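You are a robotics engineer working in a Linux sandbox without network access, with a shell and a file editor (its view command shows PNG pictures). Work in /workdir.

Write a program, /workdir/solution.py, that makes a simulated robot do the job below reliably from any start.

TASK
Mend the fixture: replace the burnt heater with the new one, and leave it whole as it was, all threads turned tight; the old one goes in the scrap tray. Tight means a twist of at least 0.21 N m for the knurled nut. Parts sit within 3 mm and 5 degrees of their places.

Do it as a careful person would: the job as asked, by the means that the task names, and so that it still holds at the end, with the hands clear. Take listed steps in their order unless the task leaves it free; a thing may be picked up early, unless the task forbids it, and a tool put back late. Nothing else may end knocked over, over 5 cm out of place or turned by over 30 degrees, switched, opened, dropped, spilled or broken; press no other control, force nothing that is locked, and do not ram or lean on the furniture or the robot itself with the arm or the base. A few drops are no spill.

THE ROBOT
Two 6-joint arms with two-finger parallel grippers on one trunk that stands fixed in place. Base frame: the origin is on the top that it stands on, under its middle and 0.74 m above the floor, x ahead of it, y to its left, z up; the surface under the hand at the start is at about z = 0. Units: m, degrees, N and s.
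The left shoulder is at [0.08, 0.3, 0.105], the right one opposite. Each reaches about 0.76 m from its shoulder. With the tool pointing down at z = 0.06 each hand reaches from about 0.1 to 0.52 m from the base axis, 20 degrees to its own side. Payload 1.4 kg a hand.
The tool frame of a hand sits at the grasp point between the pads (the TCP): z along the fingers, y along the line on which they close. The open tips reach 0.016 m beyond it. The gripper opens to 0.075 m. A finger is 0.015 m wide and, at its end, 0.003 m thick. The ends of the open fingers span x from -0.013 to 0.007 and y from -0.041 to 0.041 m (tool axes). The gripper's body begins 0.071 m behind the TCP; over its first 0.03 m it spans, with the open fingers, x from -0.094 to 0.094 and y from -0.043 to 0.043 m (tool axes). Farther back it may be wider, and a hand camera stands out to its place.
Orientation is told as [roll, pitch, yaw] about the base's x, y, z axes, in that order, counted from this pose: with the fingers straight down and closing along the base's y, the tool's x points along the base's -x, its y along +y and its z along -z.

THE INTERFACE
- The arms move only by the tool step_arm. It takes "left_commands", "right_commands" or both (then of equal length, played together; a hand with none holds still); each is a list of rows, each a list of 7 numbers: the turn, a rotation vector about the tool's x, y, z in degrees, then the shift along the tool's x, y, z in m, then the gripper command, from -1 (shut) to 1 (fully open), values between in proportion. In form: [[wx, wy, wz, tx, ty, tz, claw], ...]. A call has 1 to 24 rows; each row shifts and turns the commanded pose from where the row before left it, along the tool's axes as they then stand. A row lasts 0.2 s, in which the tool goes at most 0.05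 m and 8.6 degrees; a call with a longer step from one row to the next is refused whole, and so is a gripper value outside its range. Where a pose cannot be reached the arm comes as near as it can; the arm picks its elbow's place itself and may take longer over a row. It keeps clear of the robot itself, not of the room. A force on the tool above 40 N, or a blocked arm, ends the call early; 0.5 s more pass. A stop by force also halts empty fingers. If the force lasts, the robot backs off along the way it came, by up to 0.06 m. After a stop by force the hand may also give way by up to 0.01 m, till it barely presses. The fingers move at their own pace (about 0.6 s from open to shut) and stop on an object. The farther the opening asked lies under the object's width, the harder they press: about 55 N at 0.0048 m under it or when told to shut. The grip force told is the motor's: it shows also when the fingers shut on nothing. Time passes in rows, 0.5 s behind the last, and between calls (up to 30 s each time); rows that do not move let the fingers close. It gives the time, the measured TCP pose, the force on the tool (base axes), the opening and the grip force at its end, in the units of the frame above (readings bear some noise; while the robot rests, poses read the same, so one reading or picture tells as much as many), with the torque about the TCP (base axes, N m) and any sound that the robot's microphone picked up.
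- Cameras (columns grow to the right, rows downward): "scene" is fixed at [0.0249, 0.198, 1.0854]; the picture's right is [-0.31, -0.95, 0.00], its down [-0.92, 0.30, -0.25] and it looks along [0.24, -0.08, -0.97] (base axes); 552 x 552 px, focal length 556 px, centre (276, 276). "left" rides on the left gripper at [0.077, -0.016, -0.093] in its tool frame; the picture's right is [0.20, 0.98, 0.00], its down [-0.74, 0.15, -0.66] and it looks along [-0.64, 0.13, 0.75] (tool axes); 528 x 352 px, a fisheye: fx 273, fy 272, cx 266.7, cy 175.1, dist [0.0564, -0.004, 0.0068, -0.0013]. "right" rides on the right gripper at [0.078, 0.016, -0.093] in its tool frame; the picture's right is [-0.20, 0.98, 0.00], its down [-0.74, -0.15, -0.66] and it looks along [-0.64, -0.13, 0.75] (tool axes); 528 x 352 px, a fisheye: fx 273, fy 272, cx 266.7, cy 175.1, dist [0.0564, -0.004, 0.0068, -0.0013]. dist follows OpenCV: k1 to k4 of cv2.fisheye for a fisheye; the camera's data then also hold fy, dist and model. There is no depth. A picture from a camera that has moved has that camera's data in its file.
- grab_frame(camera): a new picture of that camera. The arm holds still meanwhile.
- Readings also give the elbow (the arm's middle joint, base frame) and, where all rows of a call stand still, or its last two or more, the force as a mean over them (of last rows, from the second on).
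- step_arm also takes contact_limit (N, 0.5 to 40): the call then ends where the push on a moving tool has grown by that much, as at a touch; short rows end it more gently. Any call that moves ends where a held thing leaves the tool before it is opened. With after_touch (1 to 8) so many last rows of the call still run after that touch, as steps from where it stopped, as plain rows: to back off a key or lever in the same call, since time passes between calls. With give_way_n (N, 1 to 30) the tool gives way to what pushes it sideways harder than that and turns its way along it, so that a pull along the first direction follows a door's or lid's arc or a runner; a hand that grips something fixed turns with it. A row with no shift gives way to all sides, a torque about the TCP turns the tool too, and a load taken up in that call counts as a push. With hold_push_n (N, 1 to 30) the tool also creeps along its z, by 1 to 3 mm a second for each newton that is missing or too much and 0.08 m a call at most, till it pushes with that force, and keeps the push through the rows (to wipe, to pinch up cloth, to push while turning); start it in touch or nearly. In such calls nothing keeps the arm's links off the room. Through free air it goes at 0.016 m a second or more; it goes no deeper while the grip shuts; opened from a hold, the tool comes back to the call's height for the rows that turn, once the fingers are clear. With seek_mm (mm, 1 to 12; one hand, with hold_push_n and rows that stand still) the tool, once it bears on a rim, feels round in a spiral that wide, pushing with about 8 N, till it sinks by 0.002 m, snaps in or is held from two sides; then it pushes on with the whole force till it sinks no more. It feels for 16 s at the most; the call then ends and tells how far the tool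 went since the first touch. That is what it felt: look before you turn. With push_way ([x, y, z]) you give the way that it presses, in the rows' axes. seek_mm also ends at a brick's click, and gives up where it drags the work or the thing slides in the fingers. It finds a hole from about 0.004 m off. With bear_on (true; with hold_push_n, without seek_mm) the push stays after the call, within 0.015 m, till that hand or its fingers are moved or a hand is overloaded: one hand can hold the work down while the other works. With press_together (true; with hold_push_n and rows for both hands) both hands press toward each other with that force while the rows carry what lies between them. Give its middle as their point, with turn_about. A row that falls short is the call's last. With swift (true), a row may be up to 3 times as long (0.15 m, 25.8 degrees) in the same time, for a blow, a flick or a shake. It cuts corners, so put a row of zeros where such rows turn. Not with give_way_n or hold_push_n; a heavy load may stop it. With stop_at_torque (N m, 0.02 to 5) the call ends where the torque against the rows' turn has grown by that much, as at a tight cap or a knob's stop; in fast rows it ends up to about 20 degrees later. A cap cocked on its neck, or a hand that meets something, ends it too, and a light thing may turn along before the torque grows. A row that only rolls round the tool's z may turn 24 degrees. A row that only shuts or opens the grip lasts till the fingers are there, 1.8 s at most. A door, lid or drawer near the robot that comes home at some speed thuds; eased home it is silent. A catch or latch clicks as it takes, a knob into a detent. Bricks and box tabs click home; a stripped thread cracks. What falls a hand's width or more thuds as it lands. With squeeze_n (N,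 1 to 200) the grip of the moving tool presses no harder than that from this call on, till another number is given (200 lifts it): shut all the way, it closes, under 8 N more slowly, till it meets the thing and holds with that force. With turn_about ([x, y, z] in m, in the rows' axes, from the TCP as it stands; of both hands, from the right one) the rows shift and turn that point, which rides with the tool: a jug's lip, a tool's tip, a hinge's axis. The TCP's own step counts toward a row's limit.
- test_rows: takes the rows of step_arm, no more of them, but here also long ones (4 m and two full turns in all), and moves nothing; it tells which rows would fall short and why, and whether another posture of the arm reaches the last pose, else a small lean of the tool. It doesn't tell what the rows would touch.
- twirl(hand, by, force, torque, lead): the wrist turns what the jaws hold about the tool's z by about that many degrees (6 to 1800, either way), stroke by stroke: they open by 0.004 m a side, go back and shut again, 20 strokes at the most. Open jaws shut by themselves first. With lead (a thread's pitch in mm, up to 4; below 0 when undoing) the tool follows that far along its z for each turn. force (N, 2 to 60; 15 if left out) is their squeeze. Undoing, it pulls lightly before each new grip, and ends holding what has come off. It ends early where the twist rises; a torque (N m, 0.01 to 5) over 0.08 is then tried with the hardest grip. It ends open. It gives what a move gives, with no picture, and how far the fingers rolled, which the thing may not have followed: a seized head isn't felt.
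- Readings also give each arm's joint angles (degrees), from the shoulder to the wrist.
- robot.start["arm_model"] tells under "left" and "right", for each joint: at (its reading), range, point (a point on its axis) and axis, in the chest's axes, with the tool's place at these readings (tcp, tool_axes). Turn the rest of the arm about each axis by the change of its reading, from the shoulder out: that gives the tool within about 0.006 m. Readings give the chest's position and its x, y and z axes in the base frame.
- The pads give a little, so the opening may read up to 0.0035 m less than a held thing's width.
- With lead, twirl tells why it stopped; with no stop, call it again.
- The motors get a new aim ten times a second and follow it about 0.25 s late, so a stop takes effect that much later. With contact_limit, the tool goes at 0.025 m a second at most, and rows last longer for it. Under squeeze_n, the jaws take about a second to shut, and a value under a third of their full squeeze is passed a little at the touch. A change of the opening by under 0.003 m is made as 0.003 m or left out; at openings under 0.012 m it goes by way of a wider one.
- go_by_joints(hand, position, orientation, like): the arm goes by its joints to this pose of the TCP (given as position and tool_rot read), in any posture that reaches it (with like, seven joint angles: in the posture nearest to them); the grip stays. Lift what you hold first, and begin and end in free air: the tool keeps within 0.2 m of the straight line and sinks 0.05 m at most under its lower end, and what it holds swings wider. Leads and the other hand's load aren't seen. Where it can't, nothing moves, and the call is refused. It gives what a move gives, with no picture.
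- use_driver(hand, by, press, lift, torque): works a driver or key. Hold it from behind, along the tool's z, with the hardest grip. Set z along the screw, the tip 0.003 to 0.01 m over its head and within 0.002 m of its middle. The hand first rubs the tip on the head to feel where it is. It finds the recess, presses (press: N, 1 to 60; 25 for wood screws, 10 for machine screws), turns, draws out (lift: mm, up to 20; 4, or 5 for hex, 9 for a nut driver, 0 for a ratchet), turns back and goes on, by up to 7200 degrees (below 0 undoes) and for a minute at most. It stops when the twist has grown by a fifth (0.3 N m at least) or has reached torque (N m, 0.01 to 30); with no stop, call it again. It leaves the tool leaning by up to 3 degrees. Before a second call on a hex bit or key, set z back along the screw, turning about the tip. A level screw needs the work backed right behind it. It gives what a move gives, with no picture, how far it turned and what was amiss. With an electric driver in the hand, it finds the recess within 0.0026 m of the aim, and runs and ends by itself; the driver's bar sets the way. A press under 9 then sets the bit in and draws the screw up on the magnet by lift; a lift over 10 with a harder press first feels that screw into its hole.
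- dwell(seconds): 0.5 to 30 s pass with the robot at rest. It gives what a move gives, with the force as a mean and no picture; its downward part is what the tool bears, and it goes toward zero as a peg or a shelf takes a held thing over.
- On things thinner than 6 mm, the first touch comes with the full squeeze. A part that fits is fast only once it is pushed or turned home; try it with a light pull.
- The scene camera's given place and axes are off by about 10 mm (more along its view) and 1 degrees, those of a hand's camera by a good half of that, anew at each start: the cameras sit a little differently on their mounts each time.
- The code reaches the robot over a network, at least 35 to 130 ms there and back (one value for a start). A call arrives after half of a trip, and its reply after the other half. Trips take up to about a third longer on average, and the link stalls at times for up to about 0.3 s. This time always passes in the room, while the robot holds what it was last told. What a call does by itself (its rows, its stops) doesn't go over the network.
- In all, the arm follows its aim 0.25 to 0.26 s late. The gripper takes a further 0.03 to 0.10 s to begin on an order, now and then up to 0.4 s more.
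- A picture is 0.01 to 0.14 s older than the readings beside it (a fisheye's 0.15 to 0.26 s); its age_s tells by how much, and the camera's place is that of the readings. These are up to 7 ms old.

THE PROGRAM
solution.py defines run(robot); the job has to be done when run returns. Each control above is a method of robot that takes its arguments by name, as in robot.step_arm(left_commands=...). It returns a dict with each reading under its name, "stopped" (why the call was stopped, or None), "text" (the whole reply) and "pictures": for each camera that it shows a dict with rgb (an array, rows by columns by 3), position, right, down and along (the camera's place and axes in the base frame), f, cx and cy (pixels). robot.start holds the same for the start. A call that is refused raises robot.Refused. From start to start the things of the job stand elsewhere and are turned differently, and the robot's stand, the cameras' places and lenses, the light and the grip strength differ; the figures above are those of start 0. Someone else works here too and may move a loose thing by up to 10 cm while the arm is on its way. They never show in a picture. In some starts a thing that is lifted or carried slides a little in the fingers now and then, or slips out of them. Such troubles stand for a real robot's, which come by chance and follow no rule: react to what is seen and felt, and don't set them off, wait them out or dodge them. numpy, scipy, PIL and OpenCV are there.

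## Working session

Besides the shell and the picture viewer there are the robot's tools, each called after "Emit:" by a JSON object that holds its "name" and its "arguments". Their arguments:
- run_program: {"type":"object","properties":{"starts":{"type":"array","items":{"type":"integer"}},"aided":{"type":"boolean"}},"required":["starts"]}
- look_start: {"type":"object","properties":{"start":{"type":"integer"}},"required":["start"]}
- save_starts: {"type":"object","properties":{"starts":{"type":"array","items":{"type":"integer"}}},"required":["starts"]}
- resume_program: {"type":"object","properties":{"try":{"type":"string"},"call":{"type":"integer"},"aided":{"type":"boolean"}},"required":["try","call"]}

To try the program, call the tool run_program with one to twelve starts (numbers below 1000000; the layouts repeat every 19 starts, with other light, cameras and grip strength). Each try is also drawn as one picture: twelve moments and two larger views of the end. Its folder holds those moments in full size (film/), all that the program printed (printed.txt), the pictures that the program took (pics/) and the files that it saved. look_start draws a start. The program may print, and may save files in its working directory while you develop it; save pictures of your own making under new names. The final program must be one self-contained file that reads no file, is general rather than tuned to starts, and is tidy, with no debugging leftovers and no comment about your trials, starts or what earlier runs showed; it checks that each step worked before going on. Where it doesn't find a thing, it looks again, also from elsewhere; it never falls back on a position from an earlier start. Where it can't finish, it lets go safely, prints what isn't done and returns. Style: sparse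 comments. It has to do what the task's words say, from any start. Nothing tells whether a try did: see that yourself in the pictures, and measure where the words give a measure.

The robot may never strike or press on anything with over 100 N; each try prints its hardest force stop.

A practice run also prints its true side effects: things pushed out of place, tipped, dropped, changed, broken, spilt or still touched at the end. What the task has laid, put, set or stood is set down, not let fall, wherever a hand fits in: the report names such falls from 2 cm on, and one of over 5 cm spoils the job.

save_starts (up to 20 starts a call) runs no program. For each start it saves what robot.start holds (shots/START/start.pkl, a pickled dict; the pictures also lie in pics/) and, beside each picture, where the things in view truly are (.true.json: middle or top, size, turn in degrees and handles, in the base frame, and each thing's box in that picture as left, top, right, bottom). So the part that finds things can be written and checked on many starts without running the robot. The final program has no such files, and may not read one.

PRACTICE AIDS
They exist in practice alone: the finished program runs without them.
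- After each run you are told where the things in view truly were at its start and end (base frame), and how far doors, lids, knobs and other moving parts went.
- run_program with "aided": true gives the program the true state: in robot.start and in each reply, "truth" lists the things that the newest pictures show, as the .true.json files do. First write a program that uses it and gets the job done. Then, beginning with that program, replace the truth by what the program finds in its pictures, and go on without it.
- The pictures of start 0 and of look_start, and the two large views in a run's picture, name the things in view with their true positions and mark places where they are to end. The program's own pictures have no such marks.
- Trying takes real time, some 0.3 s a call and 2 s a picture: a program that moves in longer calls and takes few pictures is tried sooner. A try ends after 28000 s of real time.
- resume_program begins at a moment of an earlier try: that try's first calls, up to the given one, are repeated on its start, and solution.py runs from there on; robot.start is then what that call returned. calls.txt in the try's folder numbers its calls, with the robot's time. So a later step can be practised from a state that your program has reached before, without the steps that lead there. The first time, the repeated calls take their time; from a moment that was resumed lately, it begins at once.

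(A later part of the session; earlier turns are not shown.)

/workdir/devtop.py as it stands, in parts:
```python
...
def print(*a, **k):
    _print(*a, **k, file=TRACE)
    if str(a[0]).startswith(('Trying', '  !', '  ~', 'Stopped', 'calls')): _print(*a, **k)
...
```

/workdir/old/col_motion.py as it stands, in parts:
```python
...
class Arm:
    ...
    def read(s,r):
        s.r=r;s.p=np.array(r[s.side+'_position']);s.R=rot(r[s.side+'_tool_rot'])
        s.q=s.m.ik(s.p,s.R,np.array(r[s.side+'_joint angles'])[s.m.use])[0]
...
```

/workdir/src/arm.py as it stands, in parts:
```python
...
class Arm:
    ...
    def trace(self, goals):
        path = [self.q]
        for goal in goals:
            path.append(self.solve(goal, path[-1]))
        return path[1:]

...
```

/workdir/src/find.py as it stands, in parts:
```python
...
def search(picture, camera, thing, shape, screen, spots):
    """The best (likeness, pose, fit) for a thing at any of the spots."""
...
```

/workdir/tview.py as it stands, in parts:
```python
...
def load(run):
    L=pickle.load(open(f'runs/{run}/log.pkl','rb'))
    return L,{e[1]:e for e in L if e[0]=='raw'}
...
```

Emit:
{"name": "run_program", "arguments": {"starts": [19,20,21,23,25,26,28,29,30,32,33,34], "aided": true}}

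```text
start 19: the program ran to its end; ended at 1209 s after 681 calls; force stops 0; side effects: none; picture: runs/016_start19/film.png
truly, at the start (base frame, m): new heater middle [0.244, -0.161, 0.014], turned -27.0 degrees; sample heat sink middle [0.35, 0.15, 0.059], turned -90.0 degrees; load bar middle [0.35, 0.15, 0.079], turned -90.0 degrees; knurled nut middle [0.35, 0.23, 0.097], turned -90.0 degrees; knurled nut middle [0.35, 0.07, 0.097], turned -90.0 degrees; mend scrap top [0.214, -0.025, 0.004], turned 80.0 degrees; fixture leaflet middle [0.57, 0.286, 0.133], turned -94.0 degrees; wipe carton middle [0.615, -0.29, 0.055], turned -94.0 degrees; scrap tray middle [0.214, -0.025, 0.014], turned 80.0 degrees; solder spool middle [0.64, 0.64, 0.02], turned -70.0 degrees
truly, at the end (base frame, m): sample heat sink middle [0.35, 0.15, 0.06], turned -90.0 degrees; load bar middle [0.35, 0.151, 0.079], turned -90.0 degrees; knurled nut middle [0.35, 0.23, 0.097], turned -7.0 degrees; knurled nut middle [0.35, 0.07, 0.097], turned 9.0 degrees; burnt heater middle [0.215, -0.023, 0.018], turned -100.0 degrees; mend scrap top [0.214, -0.025, 0.004], turned 80.0 degrees; fixture leaflet middle [0.57, 0.286, 0.133], turned -94.0 degrees; scrap tray middle [0.214, -0.025, 0.014], turned 80.0 degrees; wipe carton middle [0.615, -0.29, 0.055], turned -94.0 degrees
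calls 681 sim 1208.7 real 997

start 20: the program ran to its end; ended at 1251 s after 714 calls; force stops 0; side effects: none; picture: runs/016_start20/film.png
truly, at the start (base frame, m): new heater middle [0.2, 0.065, 0.014], turned -98.0 degrees; sample heat sink middle [0.35, 0.15, 0.059], turned -90.0 degrees; load bar middle [0.35, 0.15, 0.079], turned -90.0 degrees; knurled nut middle [0.35, 0.23, 0.097], turned -90.0 degrees; knurled nut middle [0.35, 0.07, 0.097], turned -90.0 degrees; fixture leaflet middle [0.595, 0.189, 0.133], turned -88.0 degrees; wipe carton middle [0.615, -0.29, 0.055], turned -94.0 degrees; scrap tray middle [0.222, -0.133, 0.014], turned -82.0 degrees; solder spool middle [0.64, 0.64, 0.02], turned -70.0 degrees
truly, at the end (base frame, m): sample heat sink middle [0.35, 0.15, 0.06], turned -90.0 degrees; load bar middle [0.35, 0.151, 0.079], turned -90.0 degrees; knurled nut middle [0.35, 0.23, 0.097], turned -38.0 degrees; knurled nut middle [0.35, 0.07, 0.097], turned 19.0 degrees; burnt heater middle [0.222, -0.134, 0.018], turned 97.0 degrees; mend scrap top [0.222, -0.133, 0.004], turned -82.0 degrees; scrap tray middle [0.222, -0.133, 0.014], turned -82.0 degrees; fixture leaflet middle [0.595, 0.189, 0.133], turned -88.0 degrees; wipe carton middle [0.615, -0.29, 0.055], turned -94.0 degrees
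calls 714 sim 1251.4 real 1020

start 21: the program ran to its end; ended at 1246 s after 737 calls; force stops 0; side effects: none; picture: runs/016_start21/film.png
truly, at the start (base frame, m): new heater middle [0.132, -0.037, 0.014], turned 103.0 degrees; sample heat sink middle [0.3, 0.1, 0.059], turned -90.0 degrees; load bar middle [0.3, 0.1, 0.079], turned -90.0 degrees; knurled nut middle [0.3, 0.18, 0.097], turned -90.0 degrees; knurled nut middle [0.3, 0.02, 0.097], turned -90.0 degrees; mend scrap top [0.35, -0.155, 0.004], turned -90.0 degrees; fixture leaflet middle [0.511, 0.162, 0.133], turned -84.0 degrees; wipe carton middle [0.565, -0.34, 0.055], turned -94.0 degrees; scrap tray middle [0.35, -0.155, 0.014], turned -90.0 degrees; solder spool middle [0.59, 0.59, 0.02], turned -70.0 degrees
truly, at the end (base frame, m): sample heat sink middle [0.3, 0.101, 0.06], turned -90.0 degrees; load bar middle [0.3, 0.1, 0.079], turned -90.0 degrees; knurled nut middle [0.3, 0.18, 0.097], turned -8.0 degrees; knurled nut middle [0.3, 0.02, 0.097], turned 11.0 degrees; burnt heater middle [0.367, -0.153, 0.018], turned 174.0 degrees; mend scrap top [0.368, -0.151, 0.004], turned -96.0 degrees; scrap tray middle [0.368, -0.151, 0.014], turned -96.0 degrees; fixture leaflet middle [0.511, 0.162, 0.133], turned -84.0 degrees; wipe carton middle [0.565, -0.34, 0.055], turned -94.0 degrees
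Trying again: the burnt heater wasn't where expected
Trying again: the tray wasn't where expected
  ! 452 step_arm stopped in row 5 (left hand): the held thing left the tool; the commanded pose is now the measured one []
Trying again: stopped in row 5 (left hand): the held thing left the tool; the commanded pose is now the measured one
calls 737 sim 1246.4 real 1043

start 23: the program ran to its end; ended at 1284 s after 743 calls; force stops 0; side effects: none; picture: runs/016_start23/film.png
truly, at the start (base frame, m): new heater middle [0.248, 0.11, 0.014], turned -93.0 degrees; sample heat sink middle [0.35, 0.15, 0.059], turned -90.0 degrees; load bar middle [0.35, 0.15, 0.079], turned -90.0 degrees; knurled nut middle [0.35, 0.23, 0.097], turned -90.0 degrees; knurled nut middle [0.35, 0.07, 0.097], turned -90.0 degrees; mend scrap top [0.239, -0.141, 0.004], turned -168.0 degrees; fixture leaflet middle [0.576, 0.247, 0.133], turned -88.0 degrees; wipe carton middle [0.615, -0.29, 0.055], turned -94.0 degrees; scrap tray middle [0.239, -0.141, 0.014], turned -168.0 degrees; solder spool middle [0.64, 0.64, 0.02], turned -70.0 degrees
truly, at the end (base frame, m): sample heat sink middle [0.35, 0.151, 0.06], turned -90.0 degrees; load bar middle [0.35, 0.151, 0.079], turned -90.0 degrees; knurled nut middle [0.35, 0.23, 0.097], turned -3.0 degrees; knurled nut middle [0.35, 0.07, 0.097], turned 21.0 degrees; burnt heater middle [0.236, -0.143, 0.018], turned -168.0 degrees; mend scrap top [0.239, -0.141, 0.004], turned -168.0 degrees; scrap tray middle [0.239, -0.141, 0.014], turned -168.0 degrees; fixture leaflet middle [0.576, 0.247, 0.133], turned -88.0 degrees; wipe carton middle [0.615, -0.29, 0.055], turned -94.0 degrees
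Trying again: the burnt heater wasn't where expected
calls 743 sim 1284.2 real 1051

start 25: the program ran to its end; ended at 1293 s after 715 calls; force stops 0; side effects: none; picture: runs/016_start25/film.png
truly, at the start (base frame, m): new heater middle [0.227, 0.04, 0.014], turned -41.0 degrees; sample heat sink middle [0.35, 0.05, 0.059], turned -90.0 degrees; load bar middle [0.35, 0.05, 0.079], turned -90.0 degrees; knurled nut middle [0.35, 0.13, 0.097], turned -90.0 degrees; knurled nut middle [0.35, -0.03, 0.097], turned -90.0 degrees; mend scrap top [0.385, -0.144, 0.004], turned 38.0 degrees; scrap tray middle [0.385, -0.144, 0.014], turned 38.0 degrees; fixture leaflet middle [0.566, 0.177, 0.133], turned -82.0 degrees; wipe carton middle [0.615, -0.39, 0.055], turned -94.0 degrees; solder spool middle [0.64, 0.54, 0.02], turned -70.0 degrees
truly, at the end (base frame, m): sample heat sink middle [0.35, 0.05, 0.06], turned -90.0 degrees; load bar middle [0.35, 0.051, 0.079], turned -90.0 degrees; knurled nut middle [0.35, 0.13, 0.097], turned -23.0 degrees; knurled nut middle [0.35, -0.03, 0.097], turned 27.0 degrees; burnt heater middle [0.383, -0.145, 0.018], turned 128.0 degrees; mend scrap top [0.385, -0.144, 0.004], turned 38.0 degrees; scrap tray middle [0.385, -0.144, 0.014], turned 38.0 degrees; fixture leaflet middle [0.566, 0.177, 0.133], turned -82.0 degrees; wipe carton middle [0.615, -0.39, 0.055], turned -94.0 degrees
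Trying again: the burnt heater wasn't where expected
calls 715 sim 1293.2 real 1041

start 26: the program ran to its end; ended at 1285 s after 725 calls; force stops 0; side effects: none; picture: runs/016_start26/film.png
truly, at the start (base frame, m): new heater middle [0.189, 0.075, 0.014], turned -61.0 degrees; sample heat sink middle [0.3, 0.1, 0.059], turned -90.0 degrees; load bar middle [0.3, 0.1, 0.079], turned -90.0 degrees; knurled nut middle [0.3, 0.18, 0.097], turned -90.0 degrees; knurled nut middle [0.3, 0.02, 0.097], turned -90.0 degrees; burnt heater middle [0.3, 0.1, 0.032], turned -90.0 degrees; mend scrap top [0.35, -0.155, 0.004], turned -90.0 degrees; wipe carton middle [0.565, -0.34, 0.055], turned -94.0 degrees; scrap tray middle [0.35, -0.155, 0.014], turned -90.0 degrees; fixture leaflet middle [0.514, 0.194, 0.133], turned -79.0 degrees
truly, at the end (base frame, m): new heater middle [0.299, 0.1, 0.032], turned 0.0 degrees; sample heat sink middle [0.299, 0.1, 0.06], turned -90.0 degrees; load bar middle [0.3, 0.099, 0.079], turned -90.0 degrees; knurled nut middle [0.3, 0.18, 0.097], turned 7.0 degrees; knurled nut middle [0.3, 0.02, 0.097], turned -16.0 degrees; burnt heater middle [0.352, -0.155, 0.018], turned 91.0 degrees; mend scrap top [0.35, -0.155, 0.004], turned -90.0 degrees; scrap tray middle [0.35, -0.155, 0.014], turned -90.0 degrees; fixture leaflet middle [0.526, 0.198, 0.133], turned -83.0 degrees; wipe carton middle [0.565, -0.34, 0.055], turned -94.0 degrees
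calls 725 sim 1285.3 real 1030

start 28: the program ran to its end; ended at 1248 s after 697 calls; force stops 0; side effects: none; picture: runs/016_start28/film.png
truly, at the start (base frame, m): new heater middle [0.194, 0.105, 0.014], turned -88.0 degrees; sample heat sink middle [0.3, 0.1, 0.059], turned -90.0 degrees; load bar middle [0.3, 0.1, 0.079], turned -90.0 degrees; knurled nut middle [0.3, 0.18, 0.097], turned -90.0 degrees; knurled nut middle [0.3, 0.02, 0.097], turned -90.0 degrees; mend scrap top [0.35, -0.155, 0.004], turned -90.0 degrees; fixture leaflet middle [0.532, 0.245, 0.133], turned -89.0 degrees; wipe carton middle [0.565, -0.34, 0.055], turned -94.0 degrees; scrap tray middle [0.35, -0.155, 0.014], turned -90.0 degrees; solder spool middle [0.59, 0.59, 0.02], turned -70.0 degrees
truly, at the end (base frame, m): sample heat sink middle [0.3, 0.1, 0.06], turned -90.0 degrees; load bar middle [0.299, 0.1, 0.079], turned -90.0 degrees; knurled nut middle [0.3, 0.18, 0.097], turned -23.0 degrees; knurled nut middle [0.3, 0.02, 0.097], turned 18.0 degrees; burnt heater middle [0.351, -0.155, 0.018], turned 89.0 degrees; mend scrap top [0.35, -0.155, 0.004], turned -90.0 degrees; scrap tray middle [0.35, -0.155, 0.014], turned -90.0 degrees; fixture leaflet middle [0.532, 0.245, 0.133], turned -89.0 degrees; wipe carton middle [0.565, -0.34, 0.055], turned -94.0 degrees
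Trying again: the tray wasn't where expected
calls 697 sim 1248.1 real 1027

start 29: the program ran to its end; ended at 1505 s after 864 calls; force stops 0; side effects: none; picture: runs/016_start29/film.png
truly, at the start (base frame, m): new heater middle [0.24, -0.108, 0.014], turned -178.0 degrees; sample heat sink middle [0.35, 0.05, 0.059], turned -90.0 degrees; load bar middle [0.35, 0.05, 0.079], turned -90.0 degrees; knurled nut middle [0.35, 0.13, 0.097], turned -90.0 degrees; knurled nut middle [0.35, -0.03, 0.097], turned -90.0 degrees; mend scrap top [0.34, -0.157, 0.004], turned -180.0 degrees; scrap tray middle [0.34, -0.157, 0.014], turned -180.0 degrees; fixture leaflet middle [0.588, 0.202, 0.133], turned -83.0 degrees; wipe carton middle [0.615, -0.39, 0.055], turned -94.0 degrees
truly, at the end (base frame, m): sample heat sink middle [0.35, 0.05, 0.06], turned -91.0 degrees; load bar middle [0.35, 0.051, 0.079], turned -90.0 degrees; knurled nut middle [0.35, 0.13, 0.097], turned -20.0 degrees; knurled nut middle [0.35, -0.03, 0.097], turned -128.0 degrees; burnt heater middle [0.338, -0.158, 0.018], turned 90.0 degrees; mend scrap top [0.34, -0.157, 0.004], turned -180.0 degrees; scrap tray middle [0.34, -0.157, 0.014], turned -180.0 degrees; fixture leaflet middle [0.588, 0.202, 0.133], turned -83.0 degrees; wipe carton middle [0.615, -0.39, 0.055], turned -94.0 degrees
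  ! 124 step_arm stopped in row 10 (right hand): the held thing left the tool; the commanded pose is now the measured one []
Trying again: stopped in row 10 (right hand): the held thing left the tool; the commanded pose is now the measured one
  ! 144 step_arm stopped in row 10 (right hand): the held thing left the tool; the commanded pose is now the measured one []
Trying again: stopped in row 10 (right hand): the held thing left the tool; the commanded pose is now the measured one
  ! 166 step_arm stopped in row 9 (right hand): the held thing left the tool; the commanded pose is now the measured one []
Trying again: stopped in row 9 (right hand): the held thing left the tool; the commanded pose is now the measured one
Trying again: the new heater wasn't where expected
Trying again: the new heater wasn't where expected
calls 864 sim 1504.7 real 1150

start 30: the program ran to its end; ended at 1349 s after 774 calls; force stops 0; side effects: none; picture: runs/016_start30/film.png
truly, at the start (base frame, m): new heater middle [0.277, -0.011, 0.014], turned -149.0 degrees; sample heat sink middle [0.35, 0.15, 0.059], turned -90.0 degrees; load bar middle [0.35, 0.15, 0.079], turned -90.0 degrees; knurled nut middle [0.35, 0.23, 0.097], turned -90.0 degrees; knurled nut middle [0.35, 0.07, 0.097], turned -90.0 degrees; mend scrap top [0.255, -0.16, 0.004], turned -8.0 degrees; fixture leaflet middle [0.571, 0.287, 0.133], turned -88.0 degrees; wipe carton middle [0.615, -0.29, 0.055], turned -94.0 degrees; scrap tray middle [0.255, -0.16, 0.014], turned -8.0 degrees; solder spool middle [0.64, 0.64, 0.02], turned -70.0 degrees
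truly, at the end (base frame, m): sample heat sink middle [0.35, 0.151, 0.06], turned -90.0 degrees; load bar middle [0.35, 0.151, 0.079], turned -90.0 degrees; knurled nut middle [0.35, 0.23, 0.097], turned -57.0 degrees; knurled nut middle [0.35, 0.07, 0.097], turned 8.0 degrees; burnt heater middle [0.251, -0.161, 0.018], turned 172.0 degrees; mend scrap top [0.255, -0.16, 0.004], turned -8.0 degrees; scrap tray middle [0.255, -0.16, 0.014], turned -8.0 degrees; fixture leaflet middle [0.571, 0.287, 0.133], turned -88.0 degrees; wipe carton middle [0.615, -0.29, 0.055], turned -94.0 degrees
Trying again: the fixture doesn't show
Trying again: the fixture doesn't show
Trying again: the fixture doesn't show
calls 774 sim 1348.9 real 1059

start 32: the program ran to its end; ended at 1220 s after 681 calls; force stops 0; side effects: none; picture: runs/016_start32/film.png
truly, at the start (base frame, m): new heater middle [0.259, -0.414, 0.014], turned 122.0 degrees; sample heat sink middle [0.3, -0.25, 0.059], turned -90.0 degrees; load bar middle [0.3, -0.25, 0.079], turned -90.0 degrees; knurled nut middle [0.3, -0.17, 0.097], turned -90.0 degrees; knurled nut middle [0.3, -0.33, 0.097], turned -90.0 degrees; burnt heater middle [0.3, -0.25, 0.032], turned -90.0 degrees; mend scrap top [0.35, -0.505, 0.004], turned -90.0 degrees; solder spool middle [0.59, 0.24, 0.02], turned -70.0 degrees; scrap tray middle [0.35, -0.505, 0.014], turned -90.0 degrees; fixture leaflet middle [0.514, -0.098, 0.133], turned -81.0 degrees
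truly, at the end (base frame, m): new heater middle [0.301, -0.25, 0.032], turned -180.0 degrees; sample heat sink middle [0.3, -0.251, 0.06], turned -90.0 degrees; load bar middle [0.299, -0.25, 0.079], turned -90.0 degrees; knurled nut middle [0.3, -0.17, 0.097], turned 5.0 degrees; knurled nut middle [0.3, -0.33, 0.097], turned 26.0 degrees; burnt heater middle [0.349, -0.503, 0.018], turned -90.0 degrees; mend scrap top [0.35, -0.505, 0.004], turned -90.0 degrees; solder spool middle [0.59, 0.24, 0.02], turned -70.0 degrees; scrap tray middle [0.35, -0.505, 0.014], turned -90.0 degrees; fixture leaflet middle [0.514, -0.098, 0.133], turned -81.0 degrees
calls 681 sim 1219.5 real 979

start 33: the program ran to its end; ended at 1253 s after 726 calls; force stops 0; side effects: none; picture: runs/016_start33/film.png
truly, at the start (base frame, m): new heater middle [0.343, -0.027, 0.014], turned 21.0 degrees; sample heat sink middle [0.35, 0.15, 0.059], turned -90.0 degrees; load bar middle [0.35, 0.15, 0.079], turned -90.0 degrees; knurled nut middle [0.35, 0.23, 0.097], turned -90.0 degrees; knurled nut middle [0.35, 0.07, 0.097], turned -90.0 degrees; mend scrap top [0.182, -0.108, 0.004], turned -157.0 degrees; wipe carton middle [0.615, -0.29, 0.055], turned -94.0 degrees; fixture leaflet middle [0.582, 0.138, 0.133], turned -87.0 degrees; scrap tray middle [0.182, -0.108, 0.014], turned -157.0 degrees; solder spool middle [0.64, 0.64, 0.02], turned -70.0 degrees
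truly, at the end (base frame, m): sample heat sink middle [0.35, 0.15, 0.06], turned -90.0 degrees; load bar middle [0.35, 0.15, 0.079], turned -90.0 degrees; knurled nut middle [0.35, 0.23, 0.097], turned -23.0 degrees; knurled nut middle [0.35, 0.07, 0.097], turned 9.0 degrees; burnt heater middle [0.179, -0.11, 0.018], turned -156.0 degrees; mend scrap top [0.182, -0.108, 0.004], turned -157.0 degrees; scrap tray middle [0.182, -0.108, 0.014], turned -157.0 degrees; fixture leaflet middle [0.582, 0.138, 0.133], turned -87.0 degrees; wipe carton middle [0.615, -0.29, 0.055], turned -94.0 degrees
calls 726 sim 1253.1 real 1033

start 34: the program ran to its end; ended at 1281 s after 708 calls; force stops 0; side effects: none; picture: runs/016_start34/film.png
truly, at the start (base frame, m): new heater middle [0.168, -0.108, 0.014], turned -178.0 degrees; sample heat sink middle [0.35, 0.05, 0.059], turned -90.0 degrees; load bar middle [0.35, 0.05, 0.079], turned -90.0 degrees; knurled nut middle [0.35, 0.13, 0.097], turned -90.0 degrees; knurled nut middle [0.35, -0.03, 0.097], turned -90.0 degrees; mend scrap top [0.342, -0.158, 0.004], turned 102.0 degrees; fixture leaflet middle [0.554, 0.187, 0.133], turned -79.0 degrees; scrap tray middle [0.342, -0.158, 0.014], turned 102.0 degrees; wipe carton middle [0.615, -0.39, 0.055], turned -94.0 degrees; solder spool middle [0.64, 0.54, 0.02], turned -70.0 degrees
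truly, at the end (base frame, m): new heater middle [0.35, 0.05, 0.032], turned -90.0 degrees; sample heat sink middle [0.35, 0.05, 0.06], turned -90.0 degrees; load bar middle [0.349, 0.051, 0.079], turned -90.0 degrees; knurled nut middle [0.35, 0.13, 0.097], turned -38.0 degrees; knurled nut middle [0.35, -0.03, 0.097], turned -4.0 degrees; burnt heater middle [0.339, -0.159, 0.018], turned 102.0 degrees; mend scrap top [0.342, -0.158, 0.004], turned 102.0 degrees; scrap tray middle [0.342, -0.158, 0.014], turned 102.0 degrees; fixture leaflet middle [0.554, 0.187, 0.133], turned -79.0 degrees; wipe carton middle [0.615, -0.39, 0.055], turned -94.0 degrees; solder spool middle [0.64, 0.54, 0.02], turned -70.0 degrees
calls 708 sim 1281.4 real 1035
```

```bash
cd /workdir && cp solution.py old/dev016.py; awk '$1>=100 && $1<=200 || !/^ *[0-9]/' runs/016_start29/trace.txt | sed -n '3,110p' | cut -c1-170
```

```text
    101 settled in 1 [ 0.  -0.5 -0.7] [-0.4 -0.3  0.2]
    103 rolled to 112.9 lag -1.39 [-0.7  0.  -0.3] Tz -0.12 gap 0.0287
    104 contact move err [-0.8  0.8 -7.9] [-0.5  1.   0.2] z 113.1
    108 r fixture seen 0.60/307 d [-0.3  0.3 -0.4] [0.1 0.1 0. ] at [-78.1   0.9 114.4]
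    112 settled in 4 [-0.6  1.2  0.2] [ 0.1 -0.  -0.2]
    114 rolled to 114.0 lag -0.89 [0.8 0.2 0.2] Tz -0.05 gap 0.029
    115 contact move err [ 0.2 -1.  -4.4] [-0.5  0.5  0.2] z 117.9
    122 settled in 4 [-1.   0.8 -3.1] [-0.3  0.2 -0.4]
  ! 124 step_arm stopped in row 10 (right hand): the held thing left the tool; the commanded pose is now the measured one []
Trying again: stopped in row 10 (right hand): the held thing left the tool; the commanded pose is now the measured one
126 245s UNSCREW right
    128 r fixture seen 0.61/265 d [-0.3 -0.3 -0.3] [-0.   0.1 -0.1] at [-81.4  -0.3 157.2]
    130 r fixture seen 0.58/300 d [-0.1 -0.2  0.1] [ 0.  -0.  -0.1] at [-79.6   0.3 140.1]
    133 settled in 2 [-0.2  0.8 -0.6] [ 0.3 -0.5  0. ]
    135 r fixture seen 0.57/359 d [ 0.5  0.6 -0.2] [ 0.  -0.   0.1] at [-79.    1.2 115.7]
    139 settled in 4 [ 0.1  1.3 -0.7] [ 0.1 -0.2 -0.1]
    142 r fixture seen 0.55/300 d [-0.1 -0.   0.6] [-0. -0.  0.] at [-80.6  -0.1 115.8]
    142 settled in 0 [ 0.1 -0.6  1.4] [ 0.2 -0.3 -0. ]
  ! 144 step_arm stopped in row 10 (right hand): the held thing left the tool; the commanded pose is now the measured one []
Trying again: stopped in row 10 (right hand): the held thing left the tool; the commanded pose is now the measured one
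146 274s UNSCREW right
    148 r fixture seen 0.57/268 d [-0.3 -0.4 -0.3] [ 0.   0.  -0.1] at [-79.2  -2.3 157.6]
    150 r fixture seen 0.58/294 d [-0.1 -0.1  0.5] [-0.1 -0.   0.1] at [-82.4   2.3 140.3]
    152 settled in 1 [0.6 0.3 0.9] [ 0.4 -0.5 -0. ]
    154 r fixture seen 0.62/358 d [ 0.2  0.4 -0.4] [0.  0.1 0.1] at [-80.4   2.7 116. ]
    158 settled in 4 [1.  0.6 4.8] [-0.1 -1.  -0.6]
    161 r fixture seen 0.57/307 d [0.  0.2 0.1] [ 0. -0.  0.] at [-78.6   0.1 114.1]
    164 settled in 3 [ 0.8 -0.4  0. ] [-0.1 -0.4 -0. ]
  ! 166 step_arm stopped in row 9 (right hand): the held thing left the tool; the commanded pose is now the measured one []
Trying again: stopped in row 9 (right hand): the held thing left the tool; the commanded pose is now the measured one
168 305s UNSCREW right
    170 r fixture seen 0.62/263 d [-0.3 -0.3 -0.2] [ 0.   0.1 -0.1] at [-80.6  -0.9 158.9]
    172 r fixture seen 0.61/302 d [0.3 0.6 0.1] [ 0.1 -0.1  0.1] at [-78.7   1.1 141.4]
    177 settled in 4 [-1.5  0.1  0.9] [ 0.5 -0.3  0.1]
    179 r fixture seen 0.56/353 d [-0.2 -0.4  0.5] [-0.2  0.   0. ] at [-81.3   0.1 113.3]
    183 settled in 4 [ 0.4 -0.8  0.2] [-0.3 -0.5 -0.1]
    186 r fixture seen 0.61/305 d [ 0.1  0.2 -0.4] [ 0.1  0.  -0. ] at [-77.9   1.  115.6]
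    189 settled in 3 [-0.3 -0.8 -0.6] [-0.3 -0.4 -0.2]
    191 rolled to 114.0 lag -0.61 [ 0.5 -0.1  2.7] Tz -0.07 gap 0.029
    192 contact move err [1.3 1.3 0.4] [ 0.2 -0.3  0.3] z 125.5
    193 contact move err [ 0.1  0.2 -0.8] [-0.1  0.1 -0. ] z 147.3
    195 hold 0.50/65 [ 1.2 -0.1 21.2] [ 0.   0.5 -0. ]
    195 r fixture seen 0.61/499 d [-0.1  0.   0.2] [ 0.1 -0.  -0.1] at [-80.2  -2.1 161.9]
    196 s fixture seen 0.52/365 d [-0.6  0.7 -1. ] [-0.1 -0.  -0. ] at [ -41.8  393.3 1026.1]
196 346s SET DOWN nut [ 360. -270.    0.] 0
    200 hold 0.45/64 [ 1.8 -0.1 20.6] [0.  0.5 0. ]
    200 r fixture NOT SEEN 0.00/0 d [0. 0. 0.] [0. 0. 0.] at [-319.5   -9.7   50.1]
STEP 2 take off the nut
STEP 3 take off the load bar
STEP 4 take off the heat sink
STEP 5 scrap the burnt heater
STEP 6 put in the new heater
Trying again: the new heater wasn't where expected
Trying again: the new heater wasn't where expected
STEP 7 put in the heat sink
STEP 8 put in the load bar
STEP 9 screw on a nut
STEP 10 screw on a nut
STEP 11 tighten the first nut
STEP 12 clear the hands
calls 864 sim 1504.7 real 1150
```

```bash
cd /workdir && grep -B14 -A22 "! 452" runs/016_start21/trace.txt | cut -c1-200
```

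```text
STEP 8 put in the load bar
433 724s TAKE load bar left
    436 l fixture seen 0.57/356 d [-0.2 -0.5  0.2] [-0.1  0.1  0.2] at [ 20.2 126.2 162.2]
    436 l load bar seen 0.72/125 d [-0.5  0.2  0.2] [ 0.   0.  -0.1] at [  1.5   1.2 162.4]
    438 l fixture seen 0.55/343 d [ 0.  -0.2 -0.1] [ 0.   0.  -0.1] at [ 17.7 123.2  47.7]
    438 l load bar seen 0.79/193 d [ 0.6 -0.   0.3] [ 0.1 -0.   0. ] at [-0.4 -1.9 48.1]
    440 settled in 1 [-0.4  0.5 -0.5] [0.3 0.4 0.2]
    442 l fixture seen 0.56/319 d [ 0.2 -0.6 -0.1] [0.1 0.1 0.1] at [ 17.1 124.3  19.7]
    442 l load bar seen 0.69/219 d [ 0.2 -0.1  0. ] [ 0.  -0.  -0.1] at [-0.8 -0.9 19.7]
    446 settled in 4 [-1.4 -1.1  0.2] [-0.6  0.3  0.2]
    449 contact move err [-0.2  1.  -2.8] [0.3 0.2 0.1] z 27.9
    451 hold 0.69/147 [ 1.7  0.3 18.7] [-0.4  0.5  0.1]
    451 l fixture seen 0.56/359 d [-0.5  0.8 -0.1] [ 0.2  0.2 -0.2] at [ 18.5 126.8  36.2]
451 748s INSERT load bar
  ! 452 step_arm stopped in row 5 (left hand): the held thing left the tool; the commanded pose is now the measured one []
Trying again: stopped in row 5 (left hand): the held thing left the tool; the commanded pose is now the measured one
    456 l fixture seen 0.57/413 d [-0.6 -0.6  0.3] [-0.3  0.1 -0.2] at [ 19.3 124.3 159. ]
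    456 l search load bar (array([178.3, 111.4]), 89)
456 755s TAKE load bar left
    458 l fixture seen 0.53/353 d [ 0.3 -0.   0.2] [-0.   0.   0.5] at [ 10.2 117.7 161.5]
    458 l load bar seen 0.72/126 d [ 0.4 -0.3  0.1] [0.  0.  0.3] at [  1.1  -1.4 161.6]
    460 l fixture seen 0.53/356 d [ 0.2 -0.4 -0.2] [-0.  0. -0.] at [ 10.3 117.3  48.1]
    460 l load bar seen 0.77/194 d [ 0.3 -0.   0.3] [ 0.1 -0.  -0.1] at [ 1.4 -1.8 48.4]
    465 settled in 4 [ 0.4  1.5 -1. ] [ 0.1 -0.3  0.1]
    467 l fixture seen 0.62/319 d [-0.1 -0.5  0. ] [ 0.1  0.1 -0.1] at [  8.7 120.4  17.3]
    467 l load bar seen 0.65/225 d [-0.4  0.  -0. ] [-0.  -0.1  0. ] at [-0.6  1.4 17.3]
    468 settled in 1 [ 0.2 -0.4  0.5] [-0.3 -0.3 -0.1]
    471 contact move err [-0.2 -0.2 -1.8] [0.4 0.2 0. ] z 29.2
    473 hold 0.70/149 [ 0.2  0.2 18.7] [-0.2 -0.2 -0. ]
    473 l fixture seen 0.57/381 d [-0.1  0.1 -0.1] [0.1 0.1 0. ] at [  8.9 118.9  38.3]
473 778s INSERT load bar
    476 hold 0.60/150 [ 0.5 -0.  17.6] [-0.7  0.8 -0.2]
    476 l fixture seen 0.60/98 d [-1.3  0.5 -0.4] [ 0.1  0.1 -0. ] at [ -2.4  -0.7 158.4]
    478 hold 0.62/149 [ 0.4  0.  17.6] [-0.6 -0.1  0. ]
    478 l fixture seen 0.67/120 d [-0.2  0.7 -0.1] [ 0.1 -0.1 -0.1] at [ -1.6  -0.  127.3]
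    483 settled in 4 [-0.4  0.3 -1.6] [0.1 0.4 0.3]
    484 hold 0.73/150 [ 0.5  0.  17.5] [-0.4  0.1  0. ]
```

```bash
cd /workdir && cat > tcalls.py <<'EOF'
import pickle,sys,numpy as np
run,a,b=sys.argv[1],int(sys.argv[2]),int(sys.argv[3]);key=sys.argv[4] if len(sys.argv)>4 else None
L=pickle.load(open(f'runs/{run}/log.pkl','rb'))
for e in L:
    if e[0]=='call' and a<=e[1]<=b:
        r=e[4]
        if e[2]=='grab_frame': print(e[1],'pic',e[3]['camera'],[(t['name'],t.get('centre'),t['yaw'],t.get('tilt')) for t in r.get('truth',[]) if key and key in t['name']]);continue
        s='left' if 'left_commands' in e[3] else 'right'
        print(e[1],r['t'],s[0],len(e[3][s+'_commands']),'rows',r[s+'_position'],r[s+'_tool_rot'],'gap',r[s+'_finger_gap'],r[s+'_grasp_force'],'F',r[s+'_wrist_force'],(r['stopped'] or '')[:50],[l for l in r['text'].split('\n') if not l.startswith(('t:','left','right','chest','stopped'))] or '')
EOF
python3 tcalls.py 016_start29 108 146 nut; python3 tcalls.py 016_start21 450 456 bar
```

```text
108 pic right [('knurled nut', [0.35, 0.13, 0.097], -90.0, 0), ('knurled nut', [0.35, -0.03, 0.104], 151.0, 0)]
109 213.0 r 4 rows [0.3515, -0.0334, 0.1128] [-1.5, 0.8, -73.0] gap 0.0447 0.0 F [6.0, 3.6, 1.0]  
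110 214.4 r 4 rows [0.3493, -0.0311, 0.1138] [-1.9, 1.7, -73.1] gap 0.0447 0.1 F [5.3, 3.5, 2.3]  
111 215.9 r 4 rows [0.3521, -0.0338, 0.1128] [-1.4, 0.6, -73.9] gap 0.0447 0.0 F [8.1, 4.3, 1.2]  
112 217.3 r 4 rows [0.3501, -0.0306, 0.114] [-1.7, 1.6, -73.4] gap 0.0447 0.1 F [-0.4, -0.2, -3.2]  
113 218.8 r 1 rows [0.3503, -0.0305, 0.1142] [-1.6, 1.6, -73.3] gap 0.029 52.2 F [0.7, -0.8, -0.7]  
114 223.6 r 20 rows [0.3508, -0.0361, 0.1126] [0.6, -1.1, 154.4] gap 0.029 51.5 F [4.9, 6.0, 2.3]  
115 225.4 r 6 rows [0.3506, -0.0375, 0.1159] [1.5, -1.4, 154.6] gap 0.029 51.8 F [-7.1, -6.0, -4.2]  
116 226.7 r 3 rows [0.3511, -0.0368, 0.1123] [0.8, -1.5, 154.6] gap 0.029 51.8 F [5.5, 7.9, 3.3]  
117 227.7 r 1 rows [0.3503, -0.0377, 0.1118] [0.6, -1.5, 154.7] gap 0.0449 0.1 F [5.3, 7.0, 2.2]  
118 232.3 r 20 rows [0.3491, -0.0307, 0.1131] [-1.9, 1.9, -72.9] gap 0.0449 0.1 F [8.3, 4.3, 2.5]  
119 233.8 r 4 rows [0.3521, -0.0333, 0.113] [-1.3, 0.7, -73.9] gap 0.0449 0.1 F [6.4, 3.5, 1.5]  
120 235.2 r 4 rows [0.3497, -0.0307, 0.1153] [-1.5, 1.7, -73.6] gap 0.0449 0.1 F [7.9, 4.6, 1.7]  
121 236.6 r 4 rows [0.3518, -0.0334, 0.1147] [-1.0, 0.6, -73.6] gap 0.0449 0.0 F [6.7, 4.5, 2.2]  
122 238.1 r 4 rows [0.3498, -0.031, 0.1106] [-2.0, 1.3, -73.6] gap 0.0449 0.0 F [-0.7, -1.6, 2.0]  
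123 239.1 r 1 rows [0.3503, -0.0308, 0.1106] [-1.9, 1.3, -73.6] gap 0.029 51.7 F [2.8, 0.5, 4.2]  
124 242.0 r 20 rows [0.3685, -0.0233, 0.1119] [0.3, -5.0, 38.5] gap 0.0 36.1 F [-0.7, 0.0, 0.7] stopped in row 10 (right hand): the held thing lef 
125 243.1 r 1 rows [0.3696, -0.0235, 0.1118] [0.1, -5.3, 37.2] gap 0.0151 0.0 F [5.2, 5.1, 3.2]  
126 244.7 r 5 rows [0.3685, -0.0237, 0.1659] [2.8, -10.4, 36.1] gap 0.0151 0.1 F [6.7, 6.5, 3.2]  
127 248.8 r 17 rows [0.3511, -0.0338, 0.1566] [1.6, 2.3, -63.7] gap 0.0751 0.0 F [7.6, 3.8, 3.4]  
128 pic right [('knurled nut', [0.35, 0.13, 0.097], -90.0, 0), ('knurled nut', [0.35, -0.03, 0.104], 21.0, 0)]
129 250.6 r 4 rows [0.35, -0.0318, 0.1396] [-1.5, 1.7, -62.8] gap 0.0751 0.1 F [-6.5, -5.0, -4.7]  
130 pic right [('knurled nut', [0.35, 0.13, 0.097], -90.0, 0), ('knurled nut', [0.35, -0.03, 0.104], 21.0, 0)]
131 251.8 r 1 rows [0.35, -0.0318, 0.1397] [-1.5, 1.7, -62.7] gap 0.047 0.1 F [-5.5, -4.9, -3.7]  
132 253.2 r 4 rows [0.3505, -0.0333, 0.1467] [-0.3, 1.5, -61.9] gap 0.047 0.0 F [-0.1, -0.3, -4.1]  
133 254.7 r 4 rows [0.3498, -0.0309, 0.1435] [-1.0, 2.0, -62.1] gap 0.047 0.0 F [-5.9, -5.0, -2.3]  
134 256.9 r 8 rows [0.3496, -0.0307, 0.1157] [-1.1, 2.1, -62.4] gap 0.047 0.1 F [8.0, 4.8, 2.1]  
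135 pic right [('knurled nut', [0.35, 0.13, 0.097], -90.0, 0), ('knurled nut', [0.35, -0.03, 0.104], 21.0, 0)]
136 258.7 r 4 rows [0.3514, -0.0329, 0.1119] [-1.4, 1.1, -62.9] gap 0.047 0.1 F [0.1, -0.3, 1.3]  
137 260.1 r 4 rows [0.3497, -0.0316, 0.1151] [-1.1, 1.9, -62.6] gap 0.047 0.1 F [5.0, 3.5, 1.0]  
138 261.6 r 4 rows [0.3512, -0.0337, 0.115] [-0.8, 1.0, -62.2] gap 0.047 0.0 F [3.9, 2.9, 0.8]  
139 263.0 r 4 rows [0.3511, -0.0307, 0.1135] [-1.2, 1.9, -62.3] gap 0.047 0.1 F [-7.9, -5.3, -3.7]  
140 264.6 r 1 rows [0.3527, -0.0292, 0.1135] [-0.7, 1.9, -62.2] gap 0.0441 0.1 F [-7.4, -5.3, -3.5]  
141 266.2 r 5 rows [0.3506, -0.0328, 0.1152] [-1.5, 1.7, -73.3] gap 0.0441 0.0 F [7.7, 4.9, 2.6]  
142 pic right [('knurled nut', [0.35, 0.13, 0.097], -90.0, 0), ('knurled nut', [0.35, -0.03, 0.104], 21.0, 0)]
143 268.0 r 1 rows [0.3508, -0.0327, 0.115] [-1.4, 1.7, -73.4] gap 0.029 52.5 F [5.5, 3.3, 1.6]  
144 271.0 r 20 rows [0.3673, -0.0217, 0.114] [0.1, -5.4, 44.4] gap 0.0 40.0 F [0.5, -0.6, 0.3] stopped in row 10 (right hand): the held thing lef 
145 272.1 r 1 rows [0.3684, -0.0217, 0.1138] [-0.2, -5.6, 43.2] gap 0.0151 0.0 F [4.3, 4.2, 2.4]  
146 273.7 r 5 rows [0.3664, -0.0221, 0.1629] [2.0, -10.4, 42.2] gap 0.0151 0.1 F [-4.0, -0.9, -4.7]  
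450 747.9 l 7 rows [0.1683, 0.1155, 0.0378] [-0.9, -2.1, -88.9] gap 0.0254 58.8 F [-1.1, 0.3, -5.2]  
451 pic left [('load bar', [0.173, 0.121, 0.023], -91.0, 0)]
452 750.8 l 8 rows [0.1727, 0.1178, 0.1539] [0.0, -1.6, -89.0] gap 0.0 32.2 F [0.7, 0.7, -0.4] stopped in row 5 (left hand): the held thing left  
453 751.6 l 1 rows [0.1727, 0.1177, 0.1539] [0.0, -1.6, -89.0] gap 0.0 32.2 F [-0.5, 0.2, -0.3]  
454 752.9 l 1 rows [0.1726, 0.1177, 0.1539] [0.0, -1.6, -89.0] gap 0.075 0.0 F [-0.2, 0.0, -0.3]  
455 755.1 l 8 rows [0.1727, 0.1179, 0.16] [-0.7, -0.9, -56.3] gap 0.075 0.0 F [-3.1, 3.3, -4.0]  
456 pic left [('load bar', [0.181, 0.11, 0.006], -91.0, 0)]
```

```bash
cd /workdir && cat > tmoved.py <<'EOF'
import pickle,sys,numpy as np
for run in sys.argv[1:]:
    L=pickle.load(open(f'{run}/log.pkl','rb'));last={}
    for e in L:
        if e[0]=='call' and e[2]=='grab_frame':
            for t in e[4].get('truth',[]):
                if any(k in t['name'] for k in('leaflet','carton','spool','scrap tray')):
                    now=(t['centre'],t['yaw'])
                    if t['name'] in last and (np.abs(np.array(last[t['name']][1][0])-now[0]).max()>.0011 or abs(last[t['name']][1][1]-now[1])>1): print(run,t['name'],last[t['name']],'->',e[1],now)
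                    last[t['name']]=(e[1],now)
EOF
python3 tmoved.py runs/016_* runs/012_*; python3 - <<'EOF'
import re,glob,numpy as np
v=[]
for f in glob.glob('/workdir/runs/016_*/trace.txt'):
    L=open(f).read().split('\n')
    for a,b in zip(L,L[1:]):
        if 'rolled to' in a and 'contact move err' in b: v.append(8+float(re.search(r'err \[\s*\S+\s+\S+\s+(\S+?)\s*\]',b).group(1)))
print(np.sort(v).round(1))
EOF
```

```text
runs/016_start21 scrap tray (326, ([0.35, -0.155, 0.014], -90.0)) -> 335 ([0.365, -0.152, 0.014], -94.0)
runs/016_start21 scrap tray (335, ([0.365, -0.152, 0.014], -94.0)) -> 338 ([0.368, -0.151, 0.014], -96.0)
runs/016_start26 fixture leaflet (263, ([0.514, 0.194, 0.133], -79.0)) -> 267 ([0.523, 0.201, 0.133], -82.0)
runs/016_start26 fixture leaflet (415, ([0.523, 0.201, 0.133], -82.0)) -> 418 ([0.526, 0.198, 0.133], -83.0)
[-0.3 -0.3 -0.2 -0.1 -0.1 -0.1  0.   0.   0.   0.   0.   0.   0.   0.
  0.   0.   0.   0.1  0.1  0.1  0.1  0.1  0.1  0.1  0.1  0.1  0.1  0.1
  0.1  0.1  0.1  0.1  0.1  0.1  0.1  0.1  0.1  0.1  0.2  0.2  0.2  0.2
  0.2  0.2  0.2  0.2  0.2  0.2  0.2  0.2  0.2  0.2  0.2  0.2  0.2  0.2
  0.2  0.3  0.3  0.3  0.3  0.3  0.3  0.3  0.3  0.3  0.3  0.3  0.3  0.3
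  0.3  0.3  0.3  0.3  0.3  0.3  0.3  0.3  0.3  0.3  0.4  0.4  0.4  0.4
  0.4  0.4  0.4  0.4  0.4  0.4  0.4  0.4  0.4  0.4  0.4  0.4  0.4  0.4
  0.4  0.4  0.4  0.5  0.5  0.5  0.5  0.5  0.5  0.5  0.5  0.5  0.5  0.5
  0.5  0.5  0.5  0.5  0.6  0.6  0.6  0.6  0.6  0.6  0.6  0.6  0.6  0.6
  0.6  0.6  0.6  0.6  0.7  0.7  0.7  0.7  0.7  0.7  0.8  0.8  0.8  0.9
  0.9  0.9  0.9  1.1  3.6  5.5  5.5  6.2  6.3  6.5  6.5  6.7  6.9  7.4
  7.4  7.6  7.7  7.8  8.   8.1  8.2  8.2  8.3  8.3  8.4  8.5  9.   9.9
 11.3]
```

```bash
cd /workdir && ls && wc -l src/*.py
```

```text
D.pkl
G.pkl
ana1.py
build.py
bundle.py
dev.py
devtop.py
exp1.py
exp2.py
exp3.py
exp4.py
fing.pkl
fing2.pkl
fit2.py
fit3.py
fit4.py
fit5.py
fit6.py
kin.py
mont.py
old
pics
runs
shots
solution.py
src
start0
t.py
tcalls.py
tfind.py
tmoved.py
tnull.py
troom.py
tstat.py
tview.py
v
views.pkl
views2.pkl
  255 src/arm.py
   71 src/belief.py
  218 src/cell.py
   43 src/find.py
  341 src/geo.py
  344 src/job.py
   15 src/main.py
   74 src/parts.py
   88 src/room.py
 1449 total
```

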